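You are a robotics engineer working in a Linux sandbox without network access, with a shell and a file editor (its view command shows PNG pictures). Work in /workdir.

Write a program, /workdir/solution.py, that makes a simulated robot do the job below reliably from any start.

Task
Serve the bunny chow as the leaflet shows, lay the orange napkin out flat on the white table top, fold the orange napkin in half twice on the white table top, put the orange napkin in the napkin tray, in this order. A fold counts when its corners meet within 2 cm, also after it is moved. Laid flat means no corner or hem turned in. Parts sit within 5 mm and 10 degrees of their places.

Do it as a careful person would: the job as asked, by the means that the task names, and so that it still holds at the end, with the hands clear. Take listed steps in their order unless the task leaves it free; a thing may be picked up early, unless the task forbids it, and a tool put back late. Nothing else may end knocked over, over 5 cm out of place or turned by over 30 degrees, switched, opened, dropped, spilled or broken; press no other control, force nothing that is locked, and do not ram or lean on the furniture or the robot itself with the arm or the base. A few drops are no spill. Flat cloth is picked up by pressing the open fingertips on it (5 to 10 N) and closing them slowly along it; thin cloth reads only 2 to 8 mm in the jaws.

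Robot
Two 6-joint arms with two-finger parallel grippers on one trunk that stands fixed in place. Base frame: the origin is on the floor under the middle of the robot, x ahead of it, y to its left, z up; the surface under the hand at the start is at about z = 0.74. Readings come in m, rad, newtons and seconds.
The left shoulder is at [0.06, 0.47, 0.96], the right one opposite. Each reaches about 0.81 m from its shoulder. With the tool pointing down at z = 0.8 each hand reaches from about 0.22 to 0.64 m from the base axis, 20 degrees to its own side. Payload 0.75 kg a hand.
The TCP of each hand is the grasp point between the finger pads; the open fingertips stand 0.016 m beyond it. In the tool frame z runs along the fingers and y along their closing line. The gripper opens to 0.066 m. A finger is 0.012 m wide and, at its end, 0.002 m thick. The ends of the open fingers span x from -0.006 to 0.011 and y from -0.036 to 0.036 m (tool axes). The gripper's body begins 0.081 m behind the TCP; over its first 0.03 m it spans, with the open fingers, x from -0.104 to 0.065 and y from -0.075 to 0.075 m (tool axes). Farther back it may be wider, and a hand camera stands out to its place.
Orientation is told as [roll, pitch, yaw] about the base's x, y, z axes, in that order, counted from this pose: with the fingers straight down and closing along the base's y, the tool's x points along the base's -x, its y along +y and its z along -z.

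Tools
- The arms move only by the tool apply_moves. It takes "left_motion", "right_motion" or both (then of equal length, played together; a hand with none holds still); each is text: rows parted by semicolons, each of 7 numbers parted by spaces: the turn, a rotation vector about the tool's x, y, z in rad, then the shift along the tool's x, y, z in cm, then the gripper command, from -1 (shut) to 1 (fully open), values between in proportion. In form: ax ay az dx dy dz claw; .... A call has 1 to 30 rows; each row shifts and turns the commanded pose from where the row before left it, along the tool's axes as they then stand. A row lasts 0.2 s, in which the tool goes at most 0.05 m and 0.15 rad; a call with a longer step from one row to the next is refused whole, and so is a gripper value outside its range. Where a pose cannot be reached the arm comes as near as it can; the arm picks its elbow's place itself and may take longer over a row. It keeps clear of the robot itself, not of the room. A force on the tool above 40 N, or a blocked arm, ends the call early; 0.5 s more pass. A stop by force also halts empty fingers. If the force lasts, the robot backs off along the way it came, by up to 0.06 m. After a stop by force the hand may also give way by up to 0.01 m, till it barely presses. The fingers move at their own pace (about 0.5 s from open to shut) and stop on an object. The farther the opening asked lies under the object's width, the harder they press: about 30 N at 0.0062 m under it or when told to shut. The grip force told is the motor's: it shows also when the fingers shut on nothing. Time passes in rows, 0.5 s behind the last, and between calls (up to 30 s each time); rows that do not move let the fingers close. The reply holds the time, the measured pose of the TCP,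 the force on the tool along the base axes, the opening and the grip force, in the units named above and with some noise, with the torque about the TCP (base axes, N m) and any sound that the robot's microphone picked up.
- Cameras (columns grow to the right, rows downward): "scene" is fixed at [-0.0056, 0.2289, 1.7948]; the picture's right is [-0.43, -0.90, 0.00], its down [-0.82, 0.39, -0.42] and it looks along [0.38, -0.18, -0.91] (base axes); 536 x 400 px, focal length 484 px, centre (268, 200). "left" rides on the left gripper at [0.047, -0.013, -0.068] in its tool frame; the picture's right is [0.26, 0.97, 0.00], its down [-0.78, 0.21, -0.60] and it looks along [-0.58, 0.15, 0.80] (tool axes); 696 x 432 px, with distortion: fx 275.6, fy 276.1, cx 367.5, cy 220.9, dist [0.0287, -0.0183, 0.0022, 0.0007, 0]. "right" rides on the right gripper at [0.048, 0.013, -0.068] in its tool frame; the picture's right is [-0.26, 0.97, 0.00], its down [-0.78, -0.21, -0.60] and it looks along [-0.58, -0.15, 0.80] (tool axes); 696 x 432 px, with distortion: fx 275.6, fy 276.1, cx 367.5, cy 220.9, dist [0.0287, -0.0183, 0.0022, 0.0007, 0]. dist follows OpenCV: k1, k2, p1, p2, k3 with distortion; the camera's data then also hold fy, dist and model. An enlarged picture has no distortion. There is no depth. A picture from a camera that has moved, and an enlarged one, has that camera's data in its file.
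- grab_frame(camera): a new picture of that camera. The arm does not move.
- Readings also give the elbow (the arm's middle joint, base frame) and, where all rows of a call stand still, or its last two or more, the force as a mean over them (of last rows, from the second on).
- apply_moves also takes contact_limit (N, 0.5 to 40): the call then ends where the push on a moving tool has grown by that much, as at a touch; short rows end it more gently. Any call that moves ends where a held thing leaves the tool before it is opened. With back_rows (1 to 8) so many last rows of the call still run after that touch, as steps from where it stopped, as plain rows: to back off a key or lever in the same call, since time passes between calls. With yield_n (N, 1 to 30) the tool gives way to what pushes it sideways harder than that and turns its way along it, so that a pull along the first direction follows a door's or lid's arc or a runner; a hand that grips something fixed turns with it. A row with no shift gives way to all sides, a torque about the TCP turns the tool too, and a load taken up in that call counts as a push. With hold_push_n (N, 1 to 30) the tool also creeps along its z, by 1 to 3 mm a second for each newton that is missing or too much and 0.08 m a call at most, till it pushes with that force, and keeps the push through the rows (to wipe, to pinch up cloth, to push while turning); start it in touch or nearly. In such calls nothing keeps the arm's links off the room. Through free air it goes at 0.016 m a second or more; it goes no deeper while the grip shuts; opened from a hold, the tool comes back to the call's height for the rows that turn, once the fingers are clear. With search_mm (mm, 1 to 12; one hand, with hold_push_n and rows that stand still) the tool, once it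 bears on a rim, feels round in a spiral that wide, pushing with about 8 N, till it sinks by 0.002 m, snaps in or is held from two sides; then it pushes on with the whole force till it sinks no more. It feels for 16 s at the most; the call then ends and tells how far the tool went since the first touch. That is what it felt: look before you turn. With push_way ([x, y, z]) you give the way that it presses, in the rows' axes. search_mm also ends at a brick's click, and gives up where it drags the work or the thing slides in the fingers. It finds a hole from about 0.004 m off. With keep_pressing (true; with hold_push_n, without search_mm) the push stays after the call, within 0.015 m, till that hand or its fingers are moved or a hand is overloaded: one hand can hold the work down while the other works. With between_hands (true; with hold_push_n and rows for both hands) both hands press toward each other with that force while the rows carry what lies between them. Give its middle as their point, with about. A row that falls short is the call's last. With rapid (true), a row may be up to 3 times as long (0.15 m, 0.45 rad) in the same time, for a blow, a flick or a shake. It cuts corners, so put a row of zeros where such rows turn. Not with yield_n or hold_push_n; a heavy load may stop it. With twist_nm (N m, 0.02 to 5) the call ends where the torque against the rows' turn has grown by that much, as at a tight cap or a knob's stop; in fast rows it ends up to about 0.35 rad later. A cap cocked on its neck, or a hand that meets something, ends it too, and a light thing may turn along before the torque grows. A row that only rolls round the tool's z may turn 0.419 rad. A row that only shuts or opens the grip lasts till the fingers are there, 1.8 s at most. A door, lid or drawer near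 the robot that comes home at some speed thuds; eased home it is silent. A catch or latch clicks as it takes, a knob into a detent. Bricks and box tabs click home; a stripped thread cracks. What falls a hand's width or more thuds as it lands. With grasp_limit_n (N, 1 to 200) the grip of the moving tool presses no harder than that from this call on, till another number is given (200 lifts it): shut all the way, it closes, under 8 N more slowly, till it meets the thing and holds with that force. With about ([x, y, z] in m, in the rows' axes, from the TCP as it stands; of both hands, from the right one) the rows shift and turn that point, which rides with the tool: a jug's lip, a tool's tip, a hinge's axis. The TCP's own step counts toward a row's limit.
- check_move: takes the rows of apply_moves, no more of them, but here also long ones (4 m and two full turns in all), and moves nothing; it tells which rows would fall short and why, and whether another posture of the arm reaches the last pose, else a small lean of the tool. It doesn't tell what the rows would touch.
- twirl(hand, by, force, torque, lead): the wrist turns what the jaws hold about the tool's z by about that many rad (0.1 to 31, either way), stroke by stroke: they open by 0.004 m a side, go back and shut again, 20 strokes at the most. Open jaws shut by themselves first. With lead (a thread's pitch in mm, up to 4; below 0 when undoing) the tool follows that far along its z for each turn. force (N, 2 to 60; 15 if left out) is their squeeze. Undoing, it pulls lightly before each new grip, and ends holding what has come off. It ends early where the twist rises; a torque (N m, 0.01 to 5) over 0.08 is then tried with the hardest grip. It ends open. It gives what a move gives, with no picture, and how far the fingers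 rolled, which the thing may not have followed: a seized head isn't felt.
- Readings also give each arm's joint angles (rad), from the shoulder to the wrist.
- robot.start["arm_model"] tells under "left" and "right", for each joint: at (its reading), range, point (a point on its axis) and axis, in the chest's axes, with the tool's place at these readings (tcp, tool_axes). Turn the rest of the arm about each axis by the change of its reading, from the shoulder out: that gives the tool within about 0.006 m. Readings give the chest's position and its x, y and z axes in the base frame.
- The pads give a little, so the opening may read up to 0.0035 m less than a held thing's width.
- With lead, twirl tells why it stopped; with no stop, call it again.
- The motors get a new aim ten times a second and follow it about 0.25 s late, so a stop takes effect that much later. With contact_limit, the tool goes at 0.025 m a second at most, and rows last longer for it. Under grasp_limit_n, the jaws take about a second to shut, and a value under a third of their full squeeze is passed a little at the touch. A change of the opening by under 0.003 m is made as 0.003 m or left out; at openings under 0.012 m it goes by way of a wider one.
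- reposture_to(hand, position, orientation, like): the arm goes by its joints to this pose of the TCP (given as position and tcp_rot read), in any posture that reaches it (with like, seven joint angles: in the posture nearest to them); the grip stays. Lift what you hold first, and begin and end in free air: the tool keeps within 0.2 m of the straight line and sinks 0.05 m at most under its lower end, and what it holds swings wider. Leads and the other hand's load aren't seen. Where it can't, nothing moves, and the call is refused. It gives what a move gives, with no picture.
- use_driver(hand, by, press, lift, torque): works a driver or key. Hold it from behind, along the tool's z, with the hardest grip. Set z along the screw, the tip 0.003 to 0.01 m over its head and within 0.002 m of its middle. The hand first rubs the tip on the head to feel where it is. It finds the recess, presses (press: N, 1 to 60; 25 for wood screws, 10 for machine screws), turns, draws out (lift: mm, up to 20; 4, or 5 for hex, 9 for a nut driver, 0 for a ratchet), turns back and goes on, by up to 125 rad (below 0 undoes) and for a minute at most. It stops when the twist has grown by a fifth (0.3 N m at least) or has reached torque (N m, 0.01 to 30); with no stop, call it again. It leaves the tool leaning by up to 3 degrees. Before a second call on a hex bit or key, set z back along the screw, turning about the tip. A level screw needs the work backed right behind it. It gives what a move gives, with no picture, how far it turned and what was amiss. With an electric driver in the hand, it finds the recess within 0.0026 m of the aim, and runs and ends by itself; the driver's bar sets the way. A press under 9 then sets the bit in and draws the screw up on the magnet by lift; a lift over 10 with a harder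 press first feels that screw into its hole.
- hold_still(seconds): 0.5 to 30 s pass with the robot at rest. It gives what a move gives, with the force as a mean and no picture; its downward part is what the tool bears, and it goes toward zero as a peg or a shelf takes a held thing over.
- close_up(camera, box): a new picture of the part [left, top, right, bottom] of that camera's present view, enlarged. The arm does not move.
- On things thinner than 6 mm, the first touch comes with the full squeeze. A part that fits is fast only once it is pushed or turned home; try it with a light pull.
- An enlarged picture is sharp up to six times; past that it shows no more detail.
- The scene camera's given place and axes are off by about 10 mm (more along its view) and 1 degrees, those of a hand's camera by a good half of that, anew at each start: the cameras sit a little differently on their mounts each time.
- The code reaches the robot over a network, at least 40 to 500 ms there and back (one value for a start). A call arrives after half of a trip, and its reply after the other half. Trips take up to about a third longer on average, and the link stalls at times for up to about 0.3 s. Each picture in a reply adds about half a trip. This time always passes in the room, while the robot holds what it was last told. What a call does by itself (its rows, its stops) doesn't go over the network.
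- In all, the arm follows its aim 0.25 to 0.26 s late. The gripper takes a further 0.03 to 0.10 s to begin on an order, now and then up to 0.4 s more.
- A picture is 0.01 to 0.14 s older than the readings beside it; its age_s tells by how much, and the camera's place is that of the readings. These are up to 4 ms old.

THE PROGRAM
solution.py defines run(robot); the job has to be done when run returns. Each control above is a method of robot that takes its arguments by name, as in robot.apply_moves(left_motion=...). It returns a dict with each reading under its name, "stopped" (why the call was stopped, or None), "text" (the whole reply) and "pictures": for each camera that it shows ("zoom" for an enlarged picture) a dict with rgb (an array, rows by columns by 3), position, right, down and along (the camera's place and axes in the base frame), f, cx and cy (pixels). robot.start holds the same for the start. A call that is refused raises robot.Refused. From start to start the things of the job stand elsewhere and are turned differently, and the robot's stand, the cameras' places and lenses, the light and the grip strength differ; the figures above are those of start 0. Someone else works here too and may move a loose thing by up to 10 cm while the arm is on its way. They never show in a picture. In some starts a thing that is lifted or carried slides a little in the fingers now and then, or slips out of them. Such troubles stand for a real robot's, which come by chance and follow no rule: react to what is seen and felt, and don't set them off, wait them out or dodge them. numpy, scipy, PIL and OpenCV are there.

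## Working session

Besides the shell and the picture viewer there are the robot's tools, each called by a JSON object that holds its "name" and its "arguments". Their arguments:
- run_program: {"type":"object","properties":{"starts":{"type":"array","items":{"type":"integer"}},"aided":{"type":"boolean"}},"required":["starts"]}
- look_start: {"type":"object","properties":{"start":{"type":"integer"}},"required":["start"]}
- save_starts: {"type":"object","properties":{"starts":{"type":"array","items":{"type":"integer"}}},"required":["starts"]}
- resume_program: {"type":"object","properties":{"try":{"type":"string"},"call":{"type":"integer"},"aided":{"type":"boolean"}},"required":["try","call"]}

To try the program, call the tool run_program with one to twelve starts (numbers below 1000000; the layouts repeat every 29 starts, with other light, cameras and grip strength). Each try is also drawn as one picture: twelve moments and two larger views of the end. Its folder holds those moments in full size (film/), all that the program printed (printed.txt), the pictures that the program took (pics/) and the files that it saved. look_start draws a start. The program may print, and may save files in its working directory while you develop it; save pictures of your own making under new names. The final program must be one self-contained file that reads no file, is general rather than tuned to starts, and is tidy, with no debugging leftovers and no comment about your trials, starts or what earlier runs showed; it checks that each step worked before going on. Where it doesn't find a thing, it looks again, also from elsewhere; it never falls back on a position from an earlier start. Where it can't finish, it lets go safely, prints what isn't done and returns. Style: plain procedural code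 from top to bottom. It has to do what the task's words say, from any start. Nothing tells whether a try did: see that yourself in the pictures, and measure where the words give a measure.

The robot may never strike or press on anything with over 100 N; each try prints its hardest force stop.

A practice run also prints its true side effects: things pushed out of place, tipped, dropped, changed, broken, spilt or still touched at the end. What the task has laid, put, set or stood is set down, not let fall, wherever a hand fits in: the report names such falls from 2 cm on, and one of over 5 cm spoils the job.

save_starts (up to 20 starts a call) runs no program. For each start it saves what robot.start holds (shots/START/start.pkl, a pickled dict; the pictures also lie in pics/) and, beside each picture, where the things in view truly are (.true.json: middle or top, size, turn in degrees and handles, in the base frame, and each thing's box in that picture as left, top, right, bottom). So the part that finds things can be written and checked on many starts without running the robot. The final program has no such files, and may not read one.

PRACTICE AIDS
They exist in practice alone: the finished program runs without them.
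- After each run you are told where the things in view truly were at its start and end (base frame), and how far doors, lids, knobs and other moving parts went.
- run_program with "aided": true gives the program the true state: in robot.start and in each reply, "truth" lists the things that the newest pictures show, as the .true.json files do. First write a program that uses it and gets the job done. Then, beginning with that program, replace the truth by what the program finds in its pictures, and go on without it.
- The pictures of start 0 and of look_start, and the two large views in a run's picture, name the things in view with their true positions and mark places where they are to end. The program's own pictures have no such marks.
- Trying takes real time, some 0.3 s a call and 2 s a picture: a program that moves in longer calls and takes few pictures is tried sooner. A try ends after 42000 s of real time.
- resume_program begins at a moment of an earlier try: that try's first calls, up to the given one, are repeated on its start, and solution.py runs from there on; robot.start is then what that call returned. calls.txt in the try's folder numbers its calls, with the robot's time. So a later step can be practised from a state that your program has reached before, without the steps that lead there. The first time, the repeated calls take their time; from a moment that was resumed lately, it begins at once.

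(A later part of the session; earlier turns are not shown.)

```bash
cd /workdir && cat src/p8_fold.py src/p9_run.py dev_hooks.py
```

```text
# ---------------------------------------------------------------- folding

# The napkin is pinched along its middle and lifted, so that its halves hang together; then it is laid down, crease first.
# The way down, for one layer and for two: how far the fingertips have gone on, their height, and the hand's tilt.
LAYING = {1: np.array([(0.0, 0.162, 0.15), (0.006, 0.148, 0.18), (0.045, 0.133, 0.25), (0.075, 0.108, 0.33),
                       (0.11, 0.075, 0.45), (0.15, 0.03, 0.6), (0.18, 0.012, 0.65)]),
          2: np.array([(0.0, 0.162, 0.08), (0.0, 0.142, 0.1), (0.03, 0.127, 0.12), (0.07, 0.112, 0.16), (0.1, 0.095, 0.2),
                       (0.135, 0.062, 0.26), (0.165, 0.03, 0.31), (0.19, 0.012, 0.34)])}
ENTERING = np.array([(-0.132, 0.03, 0.4), (-0.118, 0.065, 0.35), (-0.08, 0.08, 0.35), (0.0, 0.062, 0.45), (0.04, 0.042, 0.55), (0.062, 0.026, 0.6)])
LEAVING = np.array([(0.016, 0.02, -0.08), (0.018, 0.06, -0.35)])
TRAY_LEVEL = 0.011
# The woven stripes: their spacing, and how far the first two lie from the narrow and from the wide margin's hem.
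STRIPE = 0.0339
MARGINS = (0.007, 0.016, 0.041, 0.05)
RIDGE = 0.044
ASTRIDE = 0.034


def tipped(pose, forward, angle):
    """This pose, with the hand leaning over in this direction."""
    angles = Rotation.from_matrix(spin(angle * np.r_[-forward[1], forward[0], 0.0]) @ attitude(pose) @ DOWN).as_euler("xyz")
    return np.r_[pose[:3], pose[3:] + wrap(angles - pose[3:])]


def route_of(grip, forward, steps):
    """The poses of a hand that goes from this grip through these steps of [ahead, height, tilt]."""
    return np.array([tipped(grip + np.r_[ahead * forward, height, 0, 0, 0], forward, tilt) for ahead, height, tilt in steps])


def route_cost(hand, route, skip=()):
    return awkwardness(hand, np.array(route), np.full(len(route), 0.024), ["heap", *skip]).sum()


def stripe_offsets(views):
    """How far the middle of the spread napkin lies from its middle stripe, ahead and to the left: it is towards the wider margin."""
    corners, offsets = spread_corners(views)[:, :2], []
    paleness = [np.where(view["free"], -view["hue"][..., 1], np.nan) for view in views]
    for sides in ([[0, 3], [1, 2]], [[0, 1], [3, 2]]):
        hems = np.linspace(corners[sides][:, 0], corners[sides][:, 1], 60)
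        hems = JOB["cloth"][length(hems[..., None, :] - JOB["cloth"]).argmin(-1)]
        inward = unit(hems[:, ::-1] - hems)
        pale = [np.nanmean(from_above(views, paleness, at_height(hems + inset * inward, TABLE + 0.002)), 0) for inset in MARGINS]
        wide = (pale[1] + pale[3] - pale[0] - pale[2]) @ [1, -1]
        print('   stripes', (pale[1] + pale[3] - pale[0] - pale[2]).round(2), end='')  #D
        offsets.append(np.sign(wide) * (MARGINS[1] - MARGINS[0]) / 2)
    return offsets


def middle_of_side(views, hand, side, offset):
    """Measure the side of the napkin that this hand is to take, given as [x, y, direction].  Gives it anew, at the hem beside
    the middle of the cloth on top, and the length of cloth that a ridge has already taken up there; None if it is not there."""
    along, inward = np.arange(-0.095, 0.0955, 0.001), np.arange(-0.025, 0.065, 0.001)
    points = at_height(laid(combinations(along, -SIDE[hand] * inward), side), TABLE + 0.002).reshape(len(along), -1, 3)
    like = from_above(views, [likeness(view, "cloth") for view in views], points)
    flanks = like[np.abs(np.abs(along) - 0.03) < 0.012]
    if np.isnan(flanks).all(0).any():
        return np.r_[side[:3], 0.0]
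    hem = inward[0] + 0.001 * (1 - np.nanmean(flanks, 0)).sum()
    if abs(hem) > 0.022:
        return None
    paleness = from_above(views, [-view["hue"][..., 1] for view in views], points)
    paleness = np.where(like > 0.5, paleness, np.nan)[:, (inward > hem + 0.006) & (inward < hem + 0.036)]
    paleness = ndimage.gaussian_filter1d(np.nan_to_num(paleness - np.nanmean(paleness)).mean(1), 2.0)
    guesses = combinations(np.arange(-0.02, 0.0205, 0.001), np.arange(0.0, 0.032, 0.002))
    stripes = guesses[:, :1] - offset + STRIPE * np.arange(-2, 3) - guesses[:, 1:] / 2 * np.sign(np.arange(-2, 3))
    scores = np.interp(stripes, along, paleness) @ [0.5, 1, 0.7, 1, 0.5] - 10 * np.abs(guesses[:, 0])
    ahead, taken = guesses[scores.argmax()]
    print('   middle', hand, 'ahead %.0f taken %.0f hem %.0f score %.2f' % (ahead * 1e3, taken * 1e3, hem * 1e3, scores.max()))  #D
    return np.r_[laid([ahead, -SIDE[hand] * hem], side), side[2], taken]


def lay_down(routes, forward):
    """Draw the hanging napkin down along these routes, let go of its crease and slip the fingers off it."""
    glide({hand: route[:2] for hand, route in routes.items()}, pace=0.015)
    stack('   hang'); snap('hang', at=np.mean([where(h)[:3] for h in routes], 0) - [0, 0, .07], rad=.2)  #D
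    glide({hand: route[2:-3] for hand, route in routes.items()}, pace=0.015)
    glide({hand: route[-3:] for hand, route in routes.items()}, pace=0.012)
    stack('   low %s %s' % ([round((where(h)[2] - TABLE) * 1e3) for h in routes], [gap(h) for h in routes]))  #D
    set_opening(routes, 0.02, 2)
    glide({hand: route_of(route[-1], forward, LEAVING) for hand, route in routes.items()}, pace=0.012)
    for hand in routes:
        renew_aim(hand)
    stack('   off')  #D
    JOB["cloth"] = np.mean([route[-1, :2] for route in routes.values()], 0) - 0.055 * forward + circle(0.1)


def ridge_pose(hand, point, yaw, layers):
    """A hand, leaning outward, with its fingers closing along this direction.  Over the narrow strip its long side is turned outward."""
    facing, lean = (1, -0.15) if layers == 1 else (-1, 0.17)
    return unwound(hand, [*point, TABLE, 0.0, lean, yaw - facing * SIDE[hand] * np.pi / 2])


def ridge_grips(sides, layers):
    """The poses in which the hands pinch a ridge that runs between the middles of these sides."""
    yaw, insets = heading(sides["left"][:2] - sides["right"][:2]) - np.pi / 2, (0.018 if layers == 1 else 0.012, 0.018)
    return {hand: ridge_pose(hand, laid([0.0, -SIDE[hand] * inset], sides[hand]), yaw, layers) for hand, inset in zip(HANDS, insets)}


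def pinch(grips, sides, spans):
    """Gather so much cloth into a ridge at these grips, ease off the table and shut the fingers.  True if all hands hold it."""
    gather(grips, {hand: max(spans[hand] - sides[hand][3], 0.022) for hand in grips}, {hand: 0.014 + (spans[hand] - RIDGE) / 2 for hand in grips})
    creep({hand: raised(where(hand), 0.002) for hand in grips})
    return shut(grips)


def take_middles(views, sides, layers):
    """Pinch the napkin at the middles of these sides.  Gives the grips, and whether they hold.
    Where two hems lie a little askew on each other, the pinch is widened so as to take both."""
    offset, spans = JOB["offsets"][layers - 1], dict.fromkeys(HANDS, RIDGE)
    top = middle_of_side(views, "right", sides["right"], offset)
    lag = np.clip(own_frame(sides["right"], top)[0] - 0.001, -0.004, 0.004) if layers == 2 and top is not None else 0.0
    hover(ridge_grips(sides, layers))
    ends('start')  #D
    seen = {hand: middle_of_side([look(hand)], hand, sides[hand], offset) for hand in HANDS}
    if any(side is None for side in seen.values()):
        return None, False
    if layers == 2:
        spans["right"] += 0.003 + min(abs(lag), 0.0025)
    seen["right"][:2] -= lag * way(seen["right"][2])
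    grips = ridge_grips(seen, layers)
    print('   lag %.0f' % (lag * 1e3), spans)  #D
    return grips, pinch(grips, seen, spans)


def reach_of_ends(hand, yaw):
    """How far behind and ahead of this hand the ends of the napkin lie on the table."""
    view, place = look(hand), np.r_[where(hand)[:2], yaw]
    along, outward = np.arange(0.06, 0.16, 0.001), np.arange(-0.03, 0.012, 0.002)
    points = at_height(laid(combinations(np.r_[-along, along], SIDE[hand] * outward), place), TABLE + 0.002).reshape(2 * len(along), -1, 3)
    like = np.nan_to_num(from_above([view], [likeness(view, "cloth")], points)).reshape(2, len(along), -1)
    return np.percentile(((like > 0.5) * along[:, None]).max(1), 80, axis=1)


def lifts_evenly(grips):
    """Lift the pinched napkin a little.  True if all its layers are drawn in alike from both ends."""
    starts = {hand: np.r_[where(hand)[:2], grips[hand][2:]] for hand in HANDS}
    for height in (0.035, 0.045):
        creep({hand: raised(starts[hand], height) for hand in HANDS}, pace=0.012)
    yaw = heading(starts["left"][:2] - starts["right"][:2]) - np.pi / 2
    JOB['tag'] = 'lifted'  #D
    reaches = np.array([reach_of_ends(hand, yaw) for hand in HANDS])
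    JOB['tag'] = None; return judge(reaches, yaw)  #D
    return holds(HANDS) and np.ptp(reaches) < 0.016


def fold(views, layers):
    """Both hands take the middles of the sides of the napkin that these pictures show, lift it, and lay it down towards the robot.
    False if it did not come up evenly; it is then set down again."""
    corners = spread_corners(views)
    sides = {hand: np.r_[(near + far) / 2, heading(far - near)] for hand, (near, far) in zip(HANDS, corners[[[1, 0], [2, 3]], :2])}
    stack('FOLD %d' % layers, -way(sides['left'][2]))  #D
    grips, held = take_middles(views, sides, layers)
    ends('pinched')  #D
    if not held or not lifts_evenly(grips):
        if grips:
            smooth_down(grips)
        return False
    span, routes = hands_span() + 0.002, {}
    hang = np.array([np.clip(JOB["spot"][0] + 0.15, 0.515, 0.53), np.clip(corners[:, 1].mean(), -0.02, JOB["spot"][1])])
    steps = LAYING[layers]
    _DEV['hang'] = hang, span  #D
    for hand in HANDS:
        over = ridge_pose(hand, hang + [0.0, SIDE[hand] * span / 2], 0.0, layers)
        routes[hand] = np.vstack([raised(np.r_[where(hand)[:2], grips[hand][2:]], steps[0, 1]), route_of(over, way(np.pi), steps)])
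    print('   cost', [round(route_cost(h, [grips[h], *routes[h]])) for h in routes], *[g.round(2) for g in grips.values()])  #D
    lay_down(routes, way(np.pi))
    return True


def smooth_strip():
    """Draw the once folded napkin straight.  Gives the pictures in which it is seen to lie flat on its place, or None."""
    for pulls in range(6):
        views = see_napkin()
        if views is None or not 0.3 < cloth_share() < 0.6:
            return None
        corners = spread_corners(views)
        stack('STRIP share %.3f %s %s' % (cloth_share(), corners[:, 3].round(2), (side_lengths(corners) * 1e3).round())); topmap('strip', views, cloth_box()[:2], marks=corners[:, :2])  #D
        if is_astray(-np.pi / 2):
            shift_napkin(-np.pi / 2, -np.pi / 2)
        elif side_lengths(corners)[2] > 0.286 - 0.002 * pulls:
            return views
        else:
            tighten(corners, 0.328, pulls % 2)
    return None


def lies_in_layers(layers):
    """Look at the napkin.  Gives its corners if it lies as a clean rectangle of so many layers, else None."""
    views = see_napkin()
    if views is None:
        return None
    corners = spread_corners(views)
    excess = side_lengths(corners) - NAPKIN / np.repeat([min(layers, 2), max(layers / 2, 1)], 2)
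    nap('L%d share %.3f %s %s' % (layers, cloth_share(), corners[:, 3].round(2), (excess * 1e3).round())); topmap('L%d' % layers, views, cloth_box()[:2], marks=corners[:, :2])  #D
    return corners if excess.min() > -0.03 and excess.max() < 0.016 and 0.88 < layers * cloth_share() < 1.08 else None


def carry_route(crease, across):
    """The grip on the middle of a crease, given as [x, y, the way out], and the route from there into the tray."""
    opening, tilt, inset = ASTRIDE, 0.5, 0.008
    grip = unwound("left", [*laid([-inset, 0.0], crease), TABLE, 0.0, 0.0, crease[2] + across])
    entry = crease[2] + wrap(PLACE["tray"][2] - crease[2], np.pi / 2)
    route = route_of(np.r_[PLACE["tray"][:2], grip[2:5], grip[5] + entry - crease[2]], way(entry), ENTERING)
    route[:2, :2] += np.outer([1.0, 0.7], grip[:2] - route[0, :2])
    return np.vstack([raised(tipped(grip, way(crease[2]), tilt), opening / 2 * np.sin(tilt)), route])


def plan_entry(start):
    """Where the napkin that lies here is to lie beside the tray, and how the hand is turned against its crease."""
    plans = []
    for entry, across in combinations(PLACE["tray"][2] + np.arange(4) * np.pi / 2, [-np.pi / 2, np.pi / 2]):
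        place = np.r_[PLACE["tray"][:2] - 0.235 * way(entry), start[2] + wrap(entry - start[2])]
        route = carry_route(np.r_[laid([0.074, 0.0], place), entry], across)
        cost = route_cost("left", route, ["tray"]) + 100 * (np.abs(route[:, 5] - bearing("left", route)).max() > 2.8)
        cost += 100 * (laid(rounded(0.074, 0.074, 0.0), place)[:, 0].min() < JOB["edge"] + 0.01) + 100 * (np.sin(entry) < 0.25)
        plans.append((cost + 20 * length(place[:2] - start[:2]), place, across))
    print('   carry costs', [round(p[0]) for p in plans], PLACE['tray'])  #D
    return min(plans, key=lambda plan: plan[0])[1:]


def slide_folded(start, end):
    """Under the left hand's open fingertips, turn the folded napkin and slide it to this place."""
    turned = np.r_[start[:2] - max(own_frame(end, start[:2])[0], 0.0) * way(end[2]), end[2]]
    places = np.vstack([np.linspace(start, turned, 5), np.linspace(turned, end, int(length(end[:2] - turned[:2]) / 0.04) + 2)[1:]])
    plans = []
    for twist, aside in combinations(np.arange(4) * np.pi / 2, [0.0, -0.025]):
        poses = [cloth_pose("left", laid([-0.005, aside], place), 0.004, place[2] + twist, OPENING) for place in places]
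        wound = np.abs(np.diff([pose[5] for pose, _ in poses])).max() > 1.5
        plans.append((sum(cost for _, cost in poses) + 1000 * wound - 40 * aside, [{"left": pose} for pose, _ in poses]))
    print('   slide costs', [round(p[0]) for p in plans], start, end)  #D
    slide(min(plans, key=lambda plan: plan[0])[1], OPENING)
    JOB["cloth"] = end[:2] + circle(0.07)


def see_crease(facing):
    """Look at the folded napkin.  Gives the middle of the edge that faces about this way as [x, y, the way out], or None."""
    views = see_napkin()
    if views is None:
        return None
    box = cloth_box()
    box[2] = facing + wrap(box[2] - facing, np.pi / 2)
    ahead, aside = own_frame(box, JOB["cloth"]).T
    middle = (aside[ahead > 0.03].min() + aside[ahead > 0.03].max()) / 2
    rel('BESIDE'); topmap('beside', views, box[:2], .16)  #D
    return np.r_[laid([ahead[np.abs(aside - middle) < 0.02].max(), middle], box), box[2]]


def see_in_tray():
    """Look into the tray.  Gives the outline of the napkin there, or None."""
    views = [look_at("left", PLACE["tray"][:2] + [ahead, 0.0], 0.33) for ahead in (0.02, -0.06)]
    measure(views[1], "tray", 0.0)
    points = at_height(grid(PLACE["tray"][:2] - 0.18, PLACE["tray"][:2] + 0.18, 0.002), TABLE + TRAY_LEVEL)
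    JOB["cloth"] = largest_piece(np.nan_to_num(from_above(views, [likeness(view, "cloth on wood") for view in views], points)) > 0.5, points)
    topmap('tray', views, PLACE['tray'], .16, marks=[] if JOB['cloth'] is None else JOB['cloth'][::15]); rel('TRAY')  #D
    return JOB["cloth"]


def square_in_tray():
    """Slide the napkin under two fingertips until it lies within the tray's rim.  True once it is seen to."""
    for tries_left in (3, 2, 1, 0):
        if see_in_tray() is None:
            return False
        box, reach = cloth_box(), np.abs(own_frame(PLACE["tray"], JOB["cloth"])).max()
        print('   in tray', own_frame(PLACE['tray'], box[:2]).round(3), np.degrees(wrap(PLACE["tray"][2] - box[2], np.pi / 2)).round(), reach.round(3))  #D
        if reach < 0.092 or not tries_left:
            return reach < 0.1
        start = np.r_[at_height(box, TABLE + TRAY_LEVEL), 0.0, 0.0, 0.0]
        end = np.r_[at_height(PLACE["tray"], TABLE + TRAY_LEVEL), 0.0, 0.0, wrap(PLACE["tray"][2] - box[2], np.pi / 2)]
        slide([{"left": pose} for pose in np.linspace(start, end, 3)], OPENING)


def put_in_tray():
    """Slide the folded napkin to the tray's side, take it by its last crease and draw it in over the rim."""
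    hand, start = "left", cloth_box() + [0.0, 0.0, np.pi]
    measure(look_at(hand, PLACE["tray"], 0.3), "tray", 0.14)
    place, across = plan_entry(start)
    for _ in range(4):
        if length(start[:2] - place[:2]) > 0.02 or abs(wrap(start[2] - place[2])) > 0.25:
            slide_folded(start, place)
        crease = see_crease(place[2])
        if crease is None:
            return False
        start = np.r_[laid([-0.074, 0.0], crease), crease[2]]
        print('   beside', ((start - place) * 1e3).round()); checkpoint('beside')  #D
        if length(start[:2] - place[:2]) > 0.02:
            continue
        grip, *route = carry_route(crease, across)
        hover({hand: grip})
        glide({hand: raised(grip, 0.04)}, pace=0.015, opening=ASTRIDE)
        lower({hand: grip}, [0.022, 0.01, 0.003])
        press([hand], 3.0, 0.006)
        stack('   astride'); snap('astride', 'left')  #D
        if shut([hand]):
            stack('   gripped'); snap('gripped', 'left')  #D
            lay_down({hand: np.array(route)}, way(place[2]))
            return square_in_tray()
        lift_off([hand])
    return False


# ---------------------------------------------------------------- the job

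MOST_CYCLES = 3
NAPKIN_STEPS = ("napkin laid flat", "first fold", "second fold", "napkin in the tray")


def serve_all():
    """Look over the table and put the parts on the board in the leaflet's order.  True if all sit there."""
    views = survey(0.0) or survey(0.03) or survey(-0.04)
    if not views:
        return False
    find_things(views[:6])
    JOB["home"] = PLACE["board"].copy()
    if not all(name in PLACE or look_for(name) for name in SEATS):
        return False
    draw_out_board()
    for name in SEATS:
        JOB['tag'] = name  #D
        if not serve(name):
            return False
        JOB["done"].append(name)
    checkpoint('served')  #D
    return True


def fold_once():
    """Spread the napkin and fold it in half.  True once it is seen to lie so."""
    for _ in range(4):
        views = lay_flat()
        if views is None:
            return False
        JOB["done"].append("napkin laid flat")
        JOB["offsets"] = stripe_offsets(views)
        checkpoint('flat')  #D
        if fold(views, 1):
            return lies_in_layers(2) is not None
    return False


def fold_again():
    """Turn the once folded napkin a quarter round, its crease to the left, and fold it in half.  True once it is seen to lie so."""
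    shift_napkin(0.0, -np.pi / 2)
    for _ in range(6):
        views = smooth_strip()
        if views is None:
            return False
        checkpoint('turned')  #D
        if fold(views, 2):
            return lies_in_layers(4) is not None
    return False


def fold_twice():
    JOB["done"] = list(SEATS)
    if not fold_once():
        return False
    JOB["done"].append("first fold")
    return fold_again()


def do_napkin():
    JOB["spot"] = napkin_spot()
    print('NAPKIN spot', JOB['spot'], JOB['edge'], PLACE.get('leaflet'), PLACE['tray'])  #D
    make_room()
    checkpoint('room')  #D
    if any(fold_twice() for _ in range(MOST_CYCLES)):
        JOB["done"].append("second fold")
        checkpoint('f2')  #D
        if put_in_tray():
            JOB["done"].append("napkin in the tray")
        checkpoint('tray')  #D
    if slide_board(JOB["home"]):
        JOB["done"].append("board back in its place")


def clear_hands():
    """Set down whatever a hand still holds, and take both hands out of the way."""
    for hand in HANDS:
        if ARM[hand]["opening"] == 0 and holds([hand]):
            pose = where(hand)
            glide({hand: raised(pose, TABLE + 0.005 - pose[2])}, pace=0.01, contact_limit=12)
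            let_go(hand, gap(hand) + 0.012)
    for hand in HANDS:
        park(hand)


def run(robot):
    begin(robot)
    JOB["dice"] = np.random.default_rng(0)
    try:
        for hand in HANDS:
            renew_aim(hand)
        if serve_all():
            do_napkin()
    except (robot.Refused, ValueError) as trouble:
        import traceback; say(traceback.format_exc())  #D
        print("Stopped:", trouble)
    clear_hands()
    missing = [step for step in (*SEATS, *NAPKIN_STEPS, "board back in its place") if step not in JOB["done"]]
    if missing:
        print("Not done:", ", ".join(missing))


# ---- development hooks
import pickle as _pk, time as _time, copy as _copy, os as _os
np.set_printoptions(precision=4, suppress=True, linewidth=170)
_LOG = []
_DEV = dict(calls=0, n=0, truth={})
_mv = make_view
def make_view(hand, picture):
    v = _mv(hand, picture)
    _LOG.append(dict(hand=hand, picture=picture, reply={k: x for k, x in JOB['reply'].items() if k != 'pictures'}, arm=_copy.deepcopy(ARM), place=_copy.deepcopy(PLACE), level=dict(LEVEL), tag=JOB.get('tag'), truth=_copy.deepcopy(_DEV['truth']), call=_DEV['calls']))
    v['n'] = len(_LOG) - 1
    return v
class _Proxy:
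    def __init__(s, r):
        s.r = r; s.start = r.start; s.Refused = r.Refused; s.note(r.start)
    def note(s, reply):
        for t in reply.get('truth', []): _DEV['truth'][t['name']] = t
    def __getattr__(s, k):
        f = getattr(s.r, k)
        def g(**a):
            r = f(**a); _DEV['calls'] += 1; s.note(r)
            if k == 'apply_moves' and (r['stopped'] or any(' hand' in q for q in r)): print('   [%d] stop:' % _DEV['calls'], (r['stopped'] or '')[11:70], [(q[:5], r[q][7:80]) for q in r if ' hand out' in q])
            return r
        return g
_begin = begin
def begin(robot):
    _begin(_Proxy(robot))
def truth(name):
    for k, t in _DEV['truth'].items():
        if name in k and 'centre' in t: return t
def checkpoint(tag):
    print('checkpoint', tag, 'call', _DEV['calls'], 'time', JOB['reply']['time'])
    _pk.dump(dict(arm=ARM, place=PLACE, level=LEVEL, dev=_DEV, job={k: v for k, v in JOB.items() if k != 'robot'}), open('ck_%s.pkl' % tag, 'wb'))
def restore(robot, run, tag):
    d = _pk.load(open('/workdir/runs/%s/ck_%s.pkl' % (run, tag), 'rb'))
    ARM.update(d['arm']); [a.setdefault('trail', TRAIL.copy()) for a in ARM.values()]; PLACE.update(d['place']); LEVEL.update(d.get('level', {})); JOB.update(d['job']); _DEV.update(d['dev']); JOB['robot'] = _Proxy(robot)
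def dump():
    _pk.dump(dict(log=_LOG, jl=_JL, arm=ARM, place=PLACE, start=JOB['robot'].start, job={k: v for k, v in JOB.items() if k not in ('robot', 'reply')}), open('log.pkl', 'wb'))
def st(tag='', hands=HANDS):
    r = JOB['reply']
    print(tag, 't', r['time'], *['%s %s F%s gap %.4f g%.0f' % (h[0], where(h).round(4), r[h + '_wrist_force'], gap(h), r[h + '_grasp_force']) for h in hands])
def snap(name, cam='scene', at=None, rad=0.3):
    r = JOB['robot']
    if cam == 'scene' and at is not None:
        if 'scene' not in _DEV: _DEV['scene'] = {k: v for k, v in r.grab_frame(camera='scene')['pictures']['scene'].items() if k != 'rgb'}
        p = _DEV['scene']; l = (np.asarray(at) - p['position']) @ camera_axes(p); u, v = l[:2] / l[2] * p['f'] + [p['cx'], p['cy']]; s = rad * p['f'] / l[2]
        p = r.close_up(camera='scene', box=[int(max(0, u - s * 1.34)), int(max(0, v - s)), int(min(536, u + s * 1.34)), int(min(400, v + s))])['pictures']['zoom']
    elif cam == 'scene': p = r.grab_frame(camera=cam)['pictures'][cam]
    else: p = r.grab_frame(camera=cam)['pictures'][cam]; make_view(cam, p)
    _DEV['n'] += 1
    cv2.imwrite('x%02d_%s.png' % (_DEV['n'], name), p['rgb'][..., ::-1])
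def nap(tag=''):
    n = truth('orange napkin'); C = np.array(n['own_corners'])
    print(tag, 'nap', n['own_corners'], n['lies_open'], n['top_z'], np.round([np.linalg.norm(C[a] - C[(a + 1) % 4]) for a in range(4)], 3), {k: v for k, v in n.items() if k not in ('own_corners', 'lies_open', 'top_z', 'box', 'name', 'corners', 'centre')}); return C
def topmap(name, views, c, rad=.22, marks=()):
    pts = at_height(grid(np.asarray(c[:2]) - rad, np.asarray(c[:2]) + rad, rad / 320), TABLE)
    im = np.dstack([from_above(views, [np.where(v['free'], v['rgb'][..., k] / v['white'][k] * 200, np.nan).astype(np.float32) for v in views], pts) for k in (2, 1, 0)])
    im = np.ascontiguousarray(np.clip(np.nan_to_num(im), 0, 255).astype(np.uint8)[::-1, ::-1])
    px = lambda p: (int((c[1] + rad - p[1]) * 320 / rad), int((c[0] + rad - p[0]) * 320 / rad))
    for x in np.arange(0, .9, .1):
        for y in np.arange(-.7, .8, .1): cv2.drawMarker(im, px((x, y)), (255, 0, 0), 0, 7)
    cv2.putText(im, '%.2f %.2f' % tuple(c[:2]), (500, 630), 0, .6, (255, 0, 0), 2)
    t = truth('orange napkin')
    for i, p in enumerate(t['own_corners'] if t else []): cv2.circle(im, px(p), 3, (0, 255, 0), -1); cv2.putText(im, str(i), px(p), 0, .6, (0, 160, 0), 2)
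    for p in marks: cv2.circle(im, px(p), 5, (255, 0, 255), 1)
    _DEV['n'] += 1; cv2.imwrite('x%02d_%s.png' % (_DEV['n'], name), im)
_NM={'loaf':'curry','plug':'plug','spoon':'spoon','chutney':'chutney','carrot':'carrot','raita':'raita'}
def seat_truth(n):
    b,t=truth('board'),truth(_NM[n]);B=np.r_[b['centre'][:2],np.radians(b['yaw'])]
    print('   TRUE',n,((own_frame(B,np.array(t['centre']))-SEATS[n][:2])*1e3).round(1),'yaw',round(np.degrees(wrap(np.radians(t['yaw'])-B[2],PERIOD.get(n,1e-9)))),'tilt',t['tilt'],t['foot_top_z'])
_JL = []
_play0 = play
def play(paths, **o):
    q0 = {h: (inverse(h, *ARM[h]['aim']), read_joints(h)) for h in paths}
    cm = {h: joints_for(h, np.asarray(p)[:, :6]) + ARM[h]['lead'] for h, p in paths.items()}
    r = _play0(paths, **o)
    for h in paths: _JL.append(dict(hand=h, c0=q0[h][0], q0=q0[h][1], cmd=cm[h], q=read_joints(h), ok=r, o=o, call=_DEV['calls'], tag=JOB.get('tag'), F=JOB['reply'][h + '_wrist_force'], gap=gap(h)))
    return r
import builtins as _b
def say(*a): _b.print(*a); print(*a)
def print(*a, **k):
    with open('dev.txt', 'a') as f: _b.print(*a, **k, file=f)
def aim_truth(view, name, hold):
    t = truth(_NM[name]); tip, tool = view['tool']; mid = tip + tool @ (hold[0] + hold[1] @ [0, 0, SIZE[name][3] / 2])
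    base = truth('curry') if name == 'plug' else truth('board'); est = PLACE['loaf' if name == 'plug' else 'board']
    if t and base: print('   EST-TRUE held', ((mid - t['centre']) * 1e3).round(1), 'base', ((est[:2] - base['centre'][:2]) * 1e3).round(1), 'yaw %.0f' % np.degrees(where(view['hand'])[5]))
def sidemap(view, points, ahead, hem):
    im = np.dstack([from_above([view], [np.where(view['free'], view['rgb'][..., k] / view['white'][k] * 200, np.nan).astype(np.float32)], points) for k in (2, 1, 0)])
    im = cv2.resize(np.clip(np.nan_to_num(im), 0, 255).astype(np.uint8), None, fx=3, fy=3)
    for a in ahead: cv2.drawMarker(im, (int((hem + .025) * 3000), int((a + .095) * 3000)), (255, 0, 0), 0, 15, 2)
    _DEV['n'] += 1; cv2.imwrite('x%02d_side.png' % _DEV['n'], im[::-1])
```

```bash
cd /workdir && cat src/p5_serve.py
```

```text
# ---------------------------------------------------------------- finding things

def largest_piece(mask, points):
    """The outline of the largest piece that this mask marks on a grid of points; None if it is too small for the napkin."""
    mask = cv2.morphologyEx(mask.astype(np.uint8), cv2.MORPH_OPEN, np.ones((3, 3), np.uint8))
    loop = max(cv2.findContours(mask, cv2.RETR_EXTERNAL, cv2.CHAIN_APPROX_NONE)[0], key=cv2.contourArea, default=None)
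    if loop is None or cv2.contourArea(loop) * length(points[1, 0] - points[0, 0]) ** 2 < 0.007:
        return None
    return points[loop[:, 0, 1], loop[:, 0, 0], :2]


def find_cloth(views, low, high, step=0.003):
    """The outline of the napkin on the table in this area, or None."""
    points = at_height(grid(low, high, step), TABLE + 0.002)
    mask = np.nan_to_num(from_above(views, [likeness(view, "cloth") for view in views], points)) > 0.5
    for name in PLACE:
        if name in PATCH:
            mask &= distance_to(name, points)[0] > 0
    return largest_piece(mask, points)


def find_table_edge(views):
    """Where the table top begins, on the robot's side."""
    points = at_height(grid((0.1, -0.4), (0.45, 0.4), 0.003), TABLE)
    share = np.nan_to_num(from_above(views, [likeness(view, "table") for view in views], points)).mean(1)
    return points[np.argmax(share > 0.6 * share.max()), 0, 0]


def find_things(views):
    """Find the leaflet, the table's edge, the loose parts and the napkin in pictures of the whole table."""
    if "leaflet" not in PLACE:
        place, score = find_leaflet(views)
        if score > 0.25:
            PLACE["leaflet"] = place
    JOB["edge"] = find_table_edge(views)
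    loose = [name for name in SEATS if name not in JOB["done"]]
    for name in loose:
        PLACE.pop(name, None)
        LEVEL.pop(name, None)
    for name in loose:
        place, score = spot(views, name, (0.15, -0.75), (0.75, 0.4), avoid=[thing for thing in PLACE if thing in PATCH])
        if score > 0.25:
            PLACE[name] = place
    JOB["cloth"] = find_cloth(views, (0.15, -0.4), (0.8, 0.7))
    if JOB["cloth"] is not None:
        PLACE["heap"] = np.r_[JOB["cloth"].mean(0), 0.0]


def look_for(name):
    """Search for a part that is not where it was: first around there, then all over the table."""
    if name in PLACE:
        view = look_at(nearer_hand(PLACE[name]), PLACE[name], 0.3)
        measure(view, "board", 0.0)
        for level in (0.0, BOARD_TOP):
            LEVEL[name] = level
            if measure(view, name, 0.14, tilt=0.1) and (distance_to("board", at_height(PLACE[name], 0.0))[0] < 0) == (level > 0):
                return True
    for shift in (0.03, -0.04):
        for hand in HANDS:
            travel(hand, overview_poses(hand, shift * SIDE[hand])[0])
        find_things(overview(HANDS, shift))
        if name in PLACE and measure(look_at(nearer_hand(PLACE[name]), PLACE[name], 0.22), name, 0.04):
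            return True
    return False


# ---------------------------------------------------------------- planning the grasps

GRIP = {"loaf": 9, "plug": 6, "chutney": 20, "carrot": 20, "raita": 20, "spoon": 20}
BREAD = ("loaf", "plug")
HOVER = 0.05


def seat_of(name):
    """Where a part belongs, as [x, y, yaw]; the plug goes by the loaf that it closes."""
    if name == "plug":
        return PLACE["loaf"]
    return np.r_[laid(SEATS[name][:2], PLACE["board"]), PLACE["board"][2]]


def grasps_of(name):
    """Ways to hold a part, as rows of the hand's pose in the part's frame and the width held."""
    pitches, across = np.arange(-0.8, 0.81, 0.1), [-np.pi / 2, np.pi / 2]
    if name == "loaf":
        grasps = combinations([0], [0], [0.04], [-0.36, -0.25, -0.15, -0.07, 0, 0.07, 0.15, 0.25, 0.36], pitches, across, [0.058])
        grasps[:, 0] = -0.01 * grasps[:, 3] * np.sin(grasps[:, 5])
        return grasps
    if name == "plug":
        return np.vstack([combinations([0], [0], [0.0155], [-0.12, 0, 0.12], pitches, yaws, [width])
                          for yaws, width in ((across, 0.04), ([0, np.pi], 0.056))])
    if name == "spoon":
        return np.vstack([combinations([-0.04, -0.028, -0.015, 0.0], [0], [0.0028 + 0.01 * roll ** 2], [roll], pitches, [0, np.pi], [0.011])
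                          for roll in (-0.4, -0.3, -0.15, 0, 0.15, 0.3, 0.4)])
    return combinations([0], [0], [0.017], [0], pitches, np.arange(24) * np.pi / 12, [0.0415])


def wide_enough(width):
    return np.minimum(OPENING, width + np.where(width < 0.02, 0.013, 0.02))


def holding_poses(hand, grasps, places, level):
    xy = places[..., :2] + grasps[..., :1] * way(places[..., 2])
    angles = grasps[..., 3:6] + places[..., 2:] * [0, 0, 1]
    return unwound(hand, np.concatenate([at_height(xy, TABLE + level + grasps[..., 2]), angles], -1))


def awkwardness(hand, poses, openings, skip):
    """The cost of working at these poses: 100 or more where they are out of reach or touch something."""
    cost = np.maximum(strain(hand, poses), strain(hand, backed(poses, HOVER)) / 2) + strain(hand, raised(poses, HOVER)) // 100 * 2
    cost[cost >= 50] = 200.0
    for opening in np.unique(openings):
        these = (cost < 50) & (openings == opening)
        room = np.minimum(*(clearance(p[these], hand_points(opening), skip) for p in (poses, backed(poses, 0.025))))
        cost[these] += np.clip(1 - room / 0.014, 0, 9) ** 2 * 6 + 100 * (room < 0)
    return cost


def seat_choices(name):
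    """Rows of the turns about the vertical, and about the spoon's handle, that a part may have over its seat."""
    turns = np.arange(0, 2 * np.pi, PERIOD.get(name, np.pi / 12))
    return combinations(turns, np.arange(-0.4, 0.41, 0.1) if name == "spoon" else [0.0])


def seat_costs(hand, name, grasps):
    """For each of these grasps and each seat choice, the cost of putting the part in its seat."""
    costs = []
    for yaw, roll in seat_choices(name):
        poses = holding_poses(hand, grasps, seat_of(name) + [0, 0, yaw], SEATS[name][2] + 0.004 * (name == "spoon"))
        poses[:, 3] += roll * np.cos(grasps[:, 5])
        costs.append(awkwardness(hand, poses, grasps[:, 6] + 0.007, (name, "board") + ("loaf",) * (name == "plug")) + 5 * abs(roll))
    return np.transpose(costs + 100 * is_askew(grasps))


def is_askew(grasps):
    """True for grasps that tip the loaf: they only serve to fetch it from afar."""
    return (grasps[:, 6] > 0.057) & (np.abs(grasps[:, 3]) > 0.1)


def lean_costs(hand, grasps):
    return (6 + 60 * is_askew(grasps)) * np.abs(grasps[:, 3]) + 2 * np.abs(grasps[:, 4]) + (hand == "left") + (grasps[:, 6] == 0.056)


def pick_choices(hand, name):
    """The best grasps for a part where it lies, and their costs."""
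    grasps, level = grasps_of(name), LEVEL.get(name, 0.0)
    under = ["board"] * (level > 0) + ["loaf"] * (level > 0.03)
    poses = holding_poses(hand, grasps, PLACE[name], level)
    cost = awkwardness(hand, poses, wide_enough(grasps[:, 6]), [name] + under) + lean_costs(hand, grasps)
    best = np.argsort(cost)[:60]
    return grasps[best], cost[best]


def plan_part(name):
    """The cost, hand and grasp of the best way to take a part straight to its seat."""
    plans = []
    for hand in HANDS:
        grasps, cost = pick_choices(hand, name)
        cost = cost + seat_costs(hand, name, grasps).min(1)
        plans.append((cost.min(), hand, grasps[cost.argmin()], None))
    return min(plans, key=lambda plan: plan[0])


def plan_relay(name):
    """The cost, hand, grasp and free place for a part that must be put down and taken anew on its way."""
    steps = np.arange(-0.175, 0.18, 0.025)
    places = PLACE[name] + combinations(steps, steps, np.arange(12) * np.pi / 6)
    points = at_height(places[:, None, :2] + np.linspace(-1, 1, 3)[:, None] * SIZE[name][0] * way(places[:, None, 2]), TABLE)
    room = [distance_to(thing, points)[0] for thing in PLACE if thing in SIZE and thing != name] + [points[..., 0] - JOB["edge"]]
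    if JOB["cloth"] is not None:
        room.append(length(points[..., None, :2] - JOB["cloth"][::4]).min(-1))
    room = np.min(room, axis=(0, 2)) - SIZE[name][1]
    places, onward = places[room > 0.015], []
    for hand in HANDS:
        grasps = grasps_of(name)[grasps_of(name)[:, 5] < np.pi + 0.1]
        cost = seat_costs(hand, name, grasps).min(1) + lean_costs(hand, grasps)
        onward += [cost[i] + 2 * strain(hand, holding_poses(hand, grasps[i], places, 0.0)) for i in np.argsort(cost)[:40]]
    onward = np.min(onward, 0) + 60 * np.maximum(0.05 - room[room > 0.015], 0)
    plans = [(200.0, None, None, None)]
    for hand in HANDS:
        for grasp, cost in list(zip(*pick_choices(hand, name)))[:8]:
            few = np.argsort(onward + strain(hand, holding_poses(hand, grasp, places, 0.0)))[:30]
            poses = holding_poses(hand, grasp, places[few], 0.0)
            cost = cost + onward[few] + awkwardness(hand, poses, np.full(len(few), grasp[6] + 0.01), [name])
            plans.append((cost.min(), hand, grasp, places[few[cost.argmin()]]))
    return min(plans, key=lambda plan: plan[0])


def plan_step(name):
    """The best next move of a part.  Only where there is no other may the hand come close over the soft heap of cloth."""
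    for level in (0.0, -0.035):
        LEVEL["heap"] = level
        cost, hand, grasp, place = plan_part(name)
        if cost > 12:
            cost, hand, grasp, place = min(plan_relay(name), (cost + 2, hand, grasp, place), key=lambda plan: plan[0])
        if cost < 100:
            break
    return cost, hand, grasp, place


# ---------------------------------------------------------------- serving

def draw_out_board():
    """If a seat lies too near the robot's deck, grip the board between two hollows and draw it out a little."""
    start = PLACE["board"]
    for pull in (0.0, 0.015, 0.03, 0.042):
        PLACE["board"] = start + [pull, 0, 0]
        upright = {name: grasps_of(name)[np.abs(grasps_of(name)[:, 3:5]).sum(1) < 0.01] for name in ("loaf", "chutney", "spoon")}
        if all(min(seat_costs(hand, name, grasps[:12]).min() for hand in HANDS) < 1.2 for name, grasps in upright.items()):
            break
    PLACE["board"] = start
    if not pull:
        return
    hand = "right"
    measure(look_at(hand, start, 0.3), "board", 0.14)
    pairs = np.array([(seat_of(a)[:2], seat_of(b)[:2]) for a in DISHES for b in DISHES if a != b])
    poses = unwound(hand, np.c_[at_height(pairs.mean(1), TABLE + 0.0105), np.zeros((6, 2)), heading(pairs[:, 0] - pairs[:, 1]) + np.pi / 2])
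    pose = poses[(awkwardness(hand, poses, np.full(6, 0.056), ["board"]) - poses[:, 0]).argmin()]
    travel(hand, raised(pose, 0.04), 0.056)
    lower({hand: pose}, [0.02, 0.008, 0.0])
    set_opening([hand], 0.0, grasp_limit_n=25)
    set_opening([hand], 0.0)
    print('   board grip', gap(hand), pull)  #D
    creep({hand: pose + [pull, 0, 0, 0, 0, 0]}, pace=0.005)
    let_go(hand, 0.04)
    measure(look_at(hand, start + [pull, 0, 0], 0.3), "board", 0.06)
    print('   board', PLACE['board'] - start)  #D


def let_go(hand, width):
    """Open the fingers and draw back; where they catch in a hollow, ease them out of it first."""
    opening, start = min(OPENING, width + 0.008), where(hand)
    for rise in (0.005, 0.01, 0.015):
        set_opening([hand], opening, 2)
        if gap(hand) < opening - 0.003:
            set_opening([hand], opening, 2)
        if gap(hand) > opening - 0.003:
            break
        print('   CAUGHT', gap(hand))  #D
        set_opening([hand], 0.0)
        creep({hand: raised(start, rise)})
    else:
        set_opening([hand], opening, 2)
    clear = backed(where(hand), 0.02)
    creep({hand: clear})
    glide({hand: backed(clear, HOVER)}, pace=0.012, fine=True)
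    renew_aim(hand)


def pick_up(name, hand, grasp):
    """Take a part with this grasp.  Gives its origin and axes in the tool's frame, or None."""
    level, above = LEVEL.get(name, 0.0), SIZE[name][3] - grasp[2]
    planned = holding_poses(hand, grasp, PLACE[name], level)
    park(other(hand))
    travel(hand, backed(planned, HOVER + above), OPENING)
    fit = measure(look(hand), name, 0.03, tilt=0.1 if level and name != "plug" else 0.008)
    if not fit:
        look_for(name)
        return None
    pose = holding_poses(hand, grasp, PLACE[name], level)
    if length(pose[:2] - planned[:2]) > 0.015 or abs(pose[5] - planned[5]) > 0.25:
        return None
    if level:
        pose[:2] += fit["axes"][:2, 2] * (grasp[2] + above / 2)
        pose[2] = max(pose[2], TABLE + BOARD_TOP + 0.001)
    glide({hand: backed(pose, above + 0.024)}, pace=0.012, opening=wide_enough(grasp[6]))
    for back in (above + 0.012, above / 4 + 0.003, 0.0):
        creep({hand: backed(pose, back)})
    trim([hand], 0.002, 2)
    set_opening([hand], 0.0, grasp_limit_n=GRIP[name])
    set_opening([hand], 0.0)
    print('   grip', name, hand, grasp.round(2), gap(hand), JOB['reply'][hand + '_grasp_force'], ((where(hand) - pose) * 1e3).round(1)[:3])  #D
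    if not grasp[6] * (0.7 if name in BREAD else 1.0) - 0.004 < gap(hand) < grasp[6] + 0.005:
        let_go(hand, grasp[6])
        return None
    now = where(hand)
    origin, axes = attitude(now).T @ (body_of(name)[1] - now[:3]), attitude(now).T @ fit["axes"]
    origin[1] = -grasp[2] * axes[1, 2]
    LEVEL.pop(name, None)
    glide({hand: raised(pose, 0.035)}, pace=0.012)
    return None if has_lost(hand, name, grasp) else (origin, axes)


def pose_for(hand, hold, place, level, roll=0.0):
    """The hand's pose at which what it holds is at this place."""
    axes, pivot = turn(2, place[2]) @ turn(0, roll), np.array([0, 0, 0.006])
    tool = axes @ hold[1].T
    return make_pose(hand, at_height(place, TABLE + level) + pivot - axes @ pivot - tool @ hold[0], tool)


def see_held(view, name, hold, width):
    """Fit the part between the fingers, which squash the bread.  Gives its origin and axes in the tool's frame."""
    tip, tool = view["tool"]
    closing = np.abs(hold[1][1])
    squash = 1 - closing ** 2 * (1 - view["gap"] / width) * (name in BREAD)
    fits = [fit_shape(view, lambda eye: edges_of(name, eye / squash) * np.r_[squash, squash, 1, 1, 1],
                      tip + tool @ (hold[0] + shift), tool @ hold[1], np.r_[0.004 - 0.003 * closing, 0.015 + 0.05 * closing],
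                      reaches=(16, 10, 6, 4, 3))
            for shift in ([0, 0, 0], [0, 0, 0.007], [0.005, 0, 0], [-0.005, 0, 0])]
    fit = max(fits, key=lambda fit: fit["met"] * (1.15 if fit is fits[0] else 1))
    print('   held', name, fit['met'], round(fit['share'], 2), ((tool.T @ (fit["origin"] - tip) - hold[0]) * 1e3).round(1), np.degrees(spin_of(tool.T @ fit['axes'] @ hold[1].T)).round(1))  #D
    return (tool.T @ (fit["origin"] - tip), tool.T @ fit["axes"]) if fit["share"] > 0.45 and fit["met"] > 20 else hold


def held_body(view, name, hold):
    tip, tool = view["tool"]
    return [(name, tip + tool @ hold[0], tool @ hold[1])]


def load_of(name, hold):
    """What travel() has to know of a held part."""
    points = np.vstack([at_height(loop[::4], z) for rings in BODIES[name] for loop, z in rings])
    return dict(load=hold[0] + points @ hold[1].T, skip=[name], pace=0.025)


def has_lost(hand, name, grasp):
    """True if the part has left the fingers; it is then thought to lie under them."""
    if gap(hand) > grasp[6] / 2:
        return False
    print('   LOST', name, where(hand))  #D
    PLACE[name] = np.r_[where(hand)[:2], PLACE[name][2]]
    glide({hand: raised(where(hand), 0.03)})
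    renew_aim(hand)
    look_for(name)
    return True


def wiggle(hand):
    """Circle the fingertips from the wrist, so that a part that rests on the rim of its seat slips in."""
    pose, steps = ARM[hand]["goal"], np.arange(1, 19)
    arm = attitude(pose)[:, 2] * (WRIST + TIP[2])
    swings = [spin(at_height(size * way(angle), 0.0)) for size, angle in zip(np.interp(steps, [0, 9, 16, 18], [0.012, 0.028, 0.028, 0]), steps * 0.85)]
    play({hand: [np.r_[make_pose(hand, pose[:3] + swing @ arm - arm, swing @ attitude(pose)), 0.0] for swing in swings]})


def see_board_past(hand, name, hold):
    """Measure the board, looking past the part in the hand."""
    for aside in (0.12, -0.12, 0.0):
        view = look_at(hand, PLACE["board"][:2] + [0, aside], 0.28, **load_of(name, hold))
        held = held_body(view, name, hold)
        fit = measure(view, "board", 0.0, held) or measure(view, "board", 0.14, held)
        if fit:
            return fit
    return None


def aim_at_seat(name, hand, grasp, hold):
    """Carry the held part over its seat and aim it by sight.  Gives the pose in which it
    will sit, its turn there and how it lies in the hand, or None if it is lost on the way."""
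    seen = None
    for _ in range(3):
        yaw, roll = seat_choices(name)[seat_costs(hand, name, grasp[None])[0].argmin()]
        planned = pose_for(hand, hold, seat_of(name) + [0, 0, yaw], SEATS[name][2], roll)
        travel(hand, raised(planned, 0.035 if name == "plug" else 0.05), **load_of(name, hold))
        if has_lost(hand, name, grasp):
            return None
        view = look(hand)
        hold = see_held(view, name, hold, grasp[6])
        seen = measure(view, "board", 0.0, held_body(view, name, hold)) or seen
        if name == "plug":
            seen = measure(view, "loaf", 0.0, held_body(view, name, hold)) or seen
        pose = pose_for(hand, hold, seat_of(name) + [0, 0, yaw], SEATS[name][2], roll)
        print('   aim', ((pose - planned) * 1e3).round(1), seen and (seen['met'], round(float(seen['share']), 2))); aim_truth(view, name, hold)  #D
        if not seen:
            seen = see_board_past(hand, name, hold)
        elif length(pose[:2] - planned[:2]) < 0.015:
            break
    # The fingertips stay above the rim of the seat.
    pose[2] = max(pose[2], TABLE + (SEATS["loaf"][2] + SIZE["loaf"][3] + 0.005 if name == "plug" else BOARD_TOP))
    return pose, yaw, hold


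def went_in(name, hand, grasp, hold, pose):
    """Ease the held part into its seat.  False if it is felt or seen to catch on the rim."""
    for height in (0.006, 0.0015):
        creep({hand: raised(pose, height)})
    if name != "plug":
        press([hand], 3.0, 0.007)
        print('   pressed', ((where(hand) - pose) * 1e3).round(1)[:3], round(push_felt(hand), 1), end='')  #D
        wiggle(hand)
    print('   end', ((where(hand) - pose) * 1e3).round(1)[:3], round(push_felt(hand), 1))  #D
    high = where(hand)[2] - pose[2]
    if name == "spoon":
        return creep({hand: raised(where(hand), 0.002)})
    if name in DISHES:
        return high < 0.0035
    if name == "loaf":
        creep({hand: raised(pose, high + 0.001)})
    origin, axes = see_held(look(hand), name, hold, grasp[6])
    seat_truth(name)  #D
    return high < 0.006 and length(spin_of(axes @ hold[1].T)[:2]) < 0.07


def put_in_seat(name, hand, grasp, hold):
    """Set the held part down in its seat, aiming anew where it catches.  False if it is lost on the way."""
    for tries_left in (2, 1, 0):
        aim = aim_at_seat(name, hand, grasp, hold)
        if aim is None:
            return False
        pose, yaw, hold = aim
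        lower({hand: pose}, [0.028, 0.02, 0.012])
        trim([hand], 0.0007)
        if has_lost(hand, name, grasp):
            return False
        if went_in(name, hand, grasp, hold, pose) or not tries_left:
            break
        glide({hand: raised(pose, 0.03)}, pace=0.012)
    LEVEL[name], PLACE[name] = SEATS[name][2], seat_of(name) + [0, 0, yaw]
    let_go(hand, grasp[6] + 0.012 * (name == "plug"))
    return True


def put_aside(name, hand, grasp, hold, place):
    pose = pose_for(hand, hold, place, 0.0)
    travel(hand, raised(pose, 0.03), **load_of(name, hold))
    if not has_lost(hand, name, grasp):
        lower({hand: pose}, [0.012, 0.002])
        press([hand], 2.0, 0.01)
        PLACE[name] = place
        let_go(hand, grasp[6])


def misfit(hand, name):
    """Look at a part on the board.  Under 1 if it sits well in its seat."""
    set_opening([hand], OPENING)
    for distance in (0.0, 0.2, 0.27):
        view = look_at(hand, seat_of(name), distance) if distance else look(hand)
        base = measure(view, "board", distance / 5)
        if name == "plug":
            base = measure(view, "loaf", 0.0)
            PLACE[name][:2] = PLACE["loaf"][:2]
        fit = measure(view, name, 0.0, tilt=0.008 if name == "plug" else 0.15)
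        if base and fit:
            turned = wrap(PLACE[name][2] - seat_of(name)[2], PERIOD.get(name, 1e-9))
            high = (fit["origin"][2] - base["origin"][2] - SEATS[name][2]) * (name != "plug")
            print('   seen', (own_frame(seat_of(name), PLACE[name]) * 1e3).round(1), 'yaw %.1f high %.1f tilt %.1f share %.2f' % (np.degrees(turned), high * 1e3, np.degrees(np.arccos(fit['axes'][2, 2])), fit['share']), distance)  #D
            aside, lean = length(PLACE[name][:2] - seat_of(name)[:2]), length(fit["axes"][:2, 2])
            if name == "spoon":
                return max(aside / 0.007, abs(turned) / 0.12, high / 0.005, lean / 0.13)
            return max(aside / 0.0035, abs(turned) / 0.1, high / 0.0028, lean / 0.055)
    look_for(name)
    return 9.0


def serve(name):
    """Bring one part to its seat.  True once it is seen to sit there."""
    puts, moved = 0, [name]
    for _ in range(12):
        if name not in PLACE and not look_for(name):
            return False
        part, (cost, hand, grasp, place) = name, plan_step(name)
        neighbours = [thing for thing in SEATS if thing in PLACE and thing not in moved + JOB["done"]]
        if cost > 100 and neighbours:
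            part = min(neighbours, key=lambda thing: length(PLACE[thing][:2] - PLACE[name][:2]))
            moved.append(part)
            cost, hand, grasp, place = plan_relay(part)
        if cost > 100:
            return False
        hold = pick_up(part, hand, grasp)
        if hold and place is not None:
            put_aside(part, hand, grasp, hold, place)
        elif hold and put_in_seat(name, hand, grasp, hold):
            puts += 1
            r = misfit(hand, name)
            seat_truth(name)  #D
            if r < (1.0 if puts < 3 else 1.8):
                return True
    return False
```

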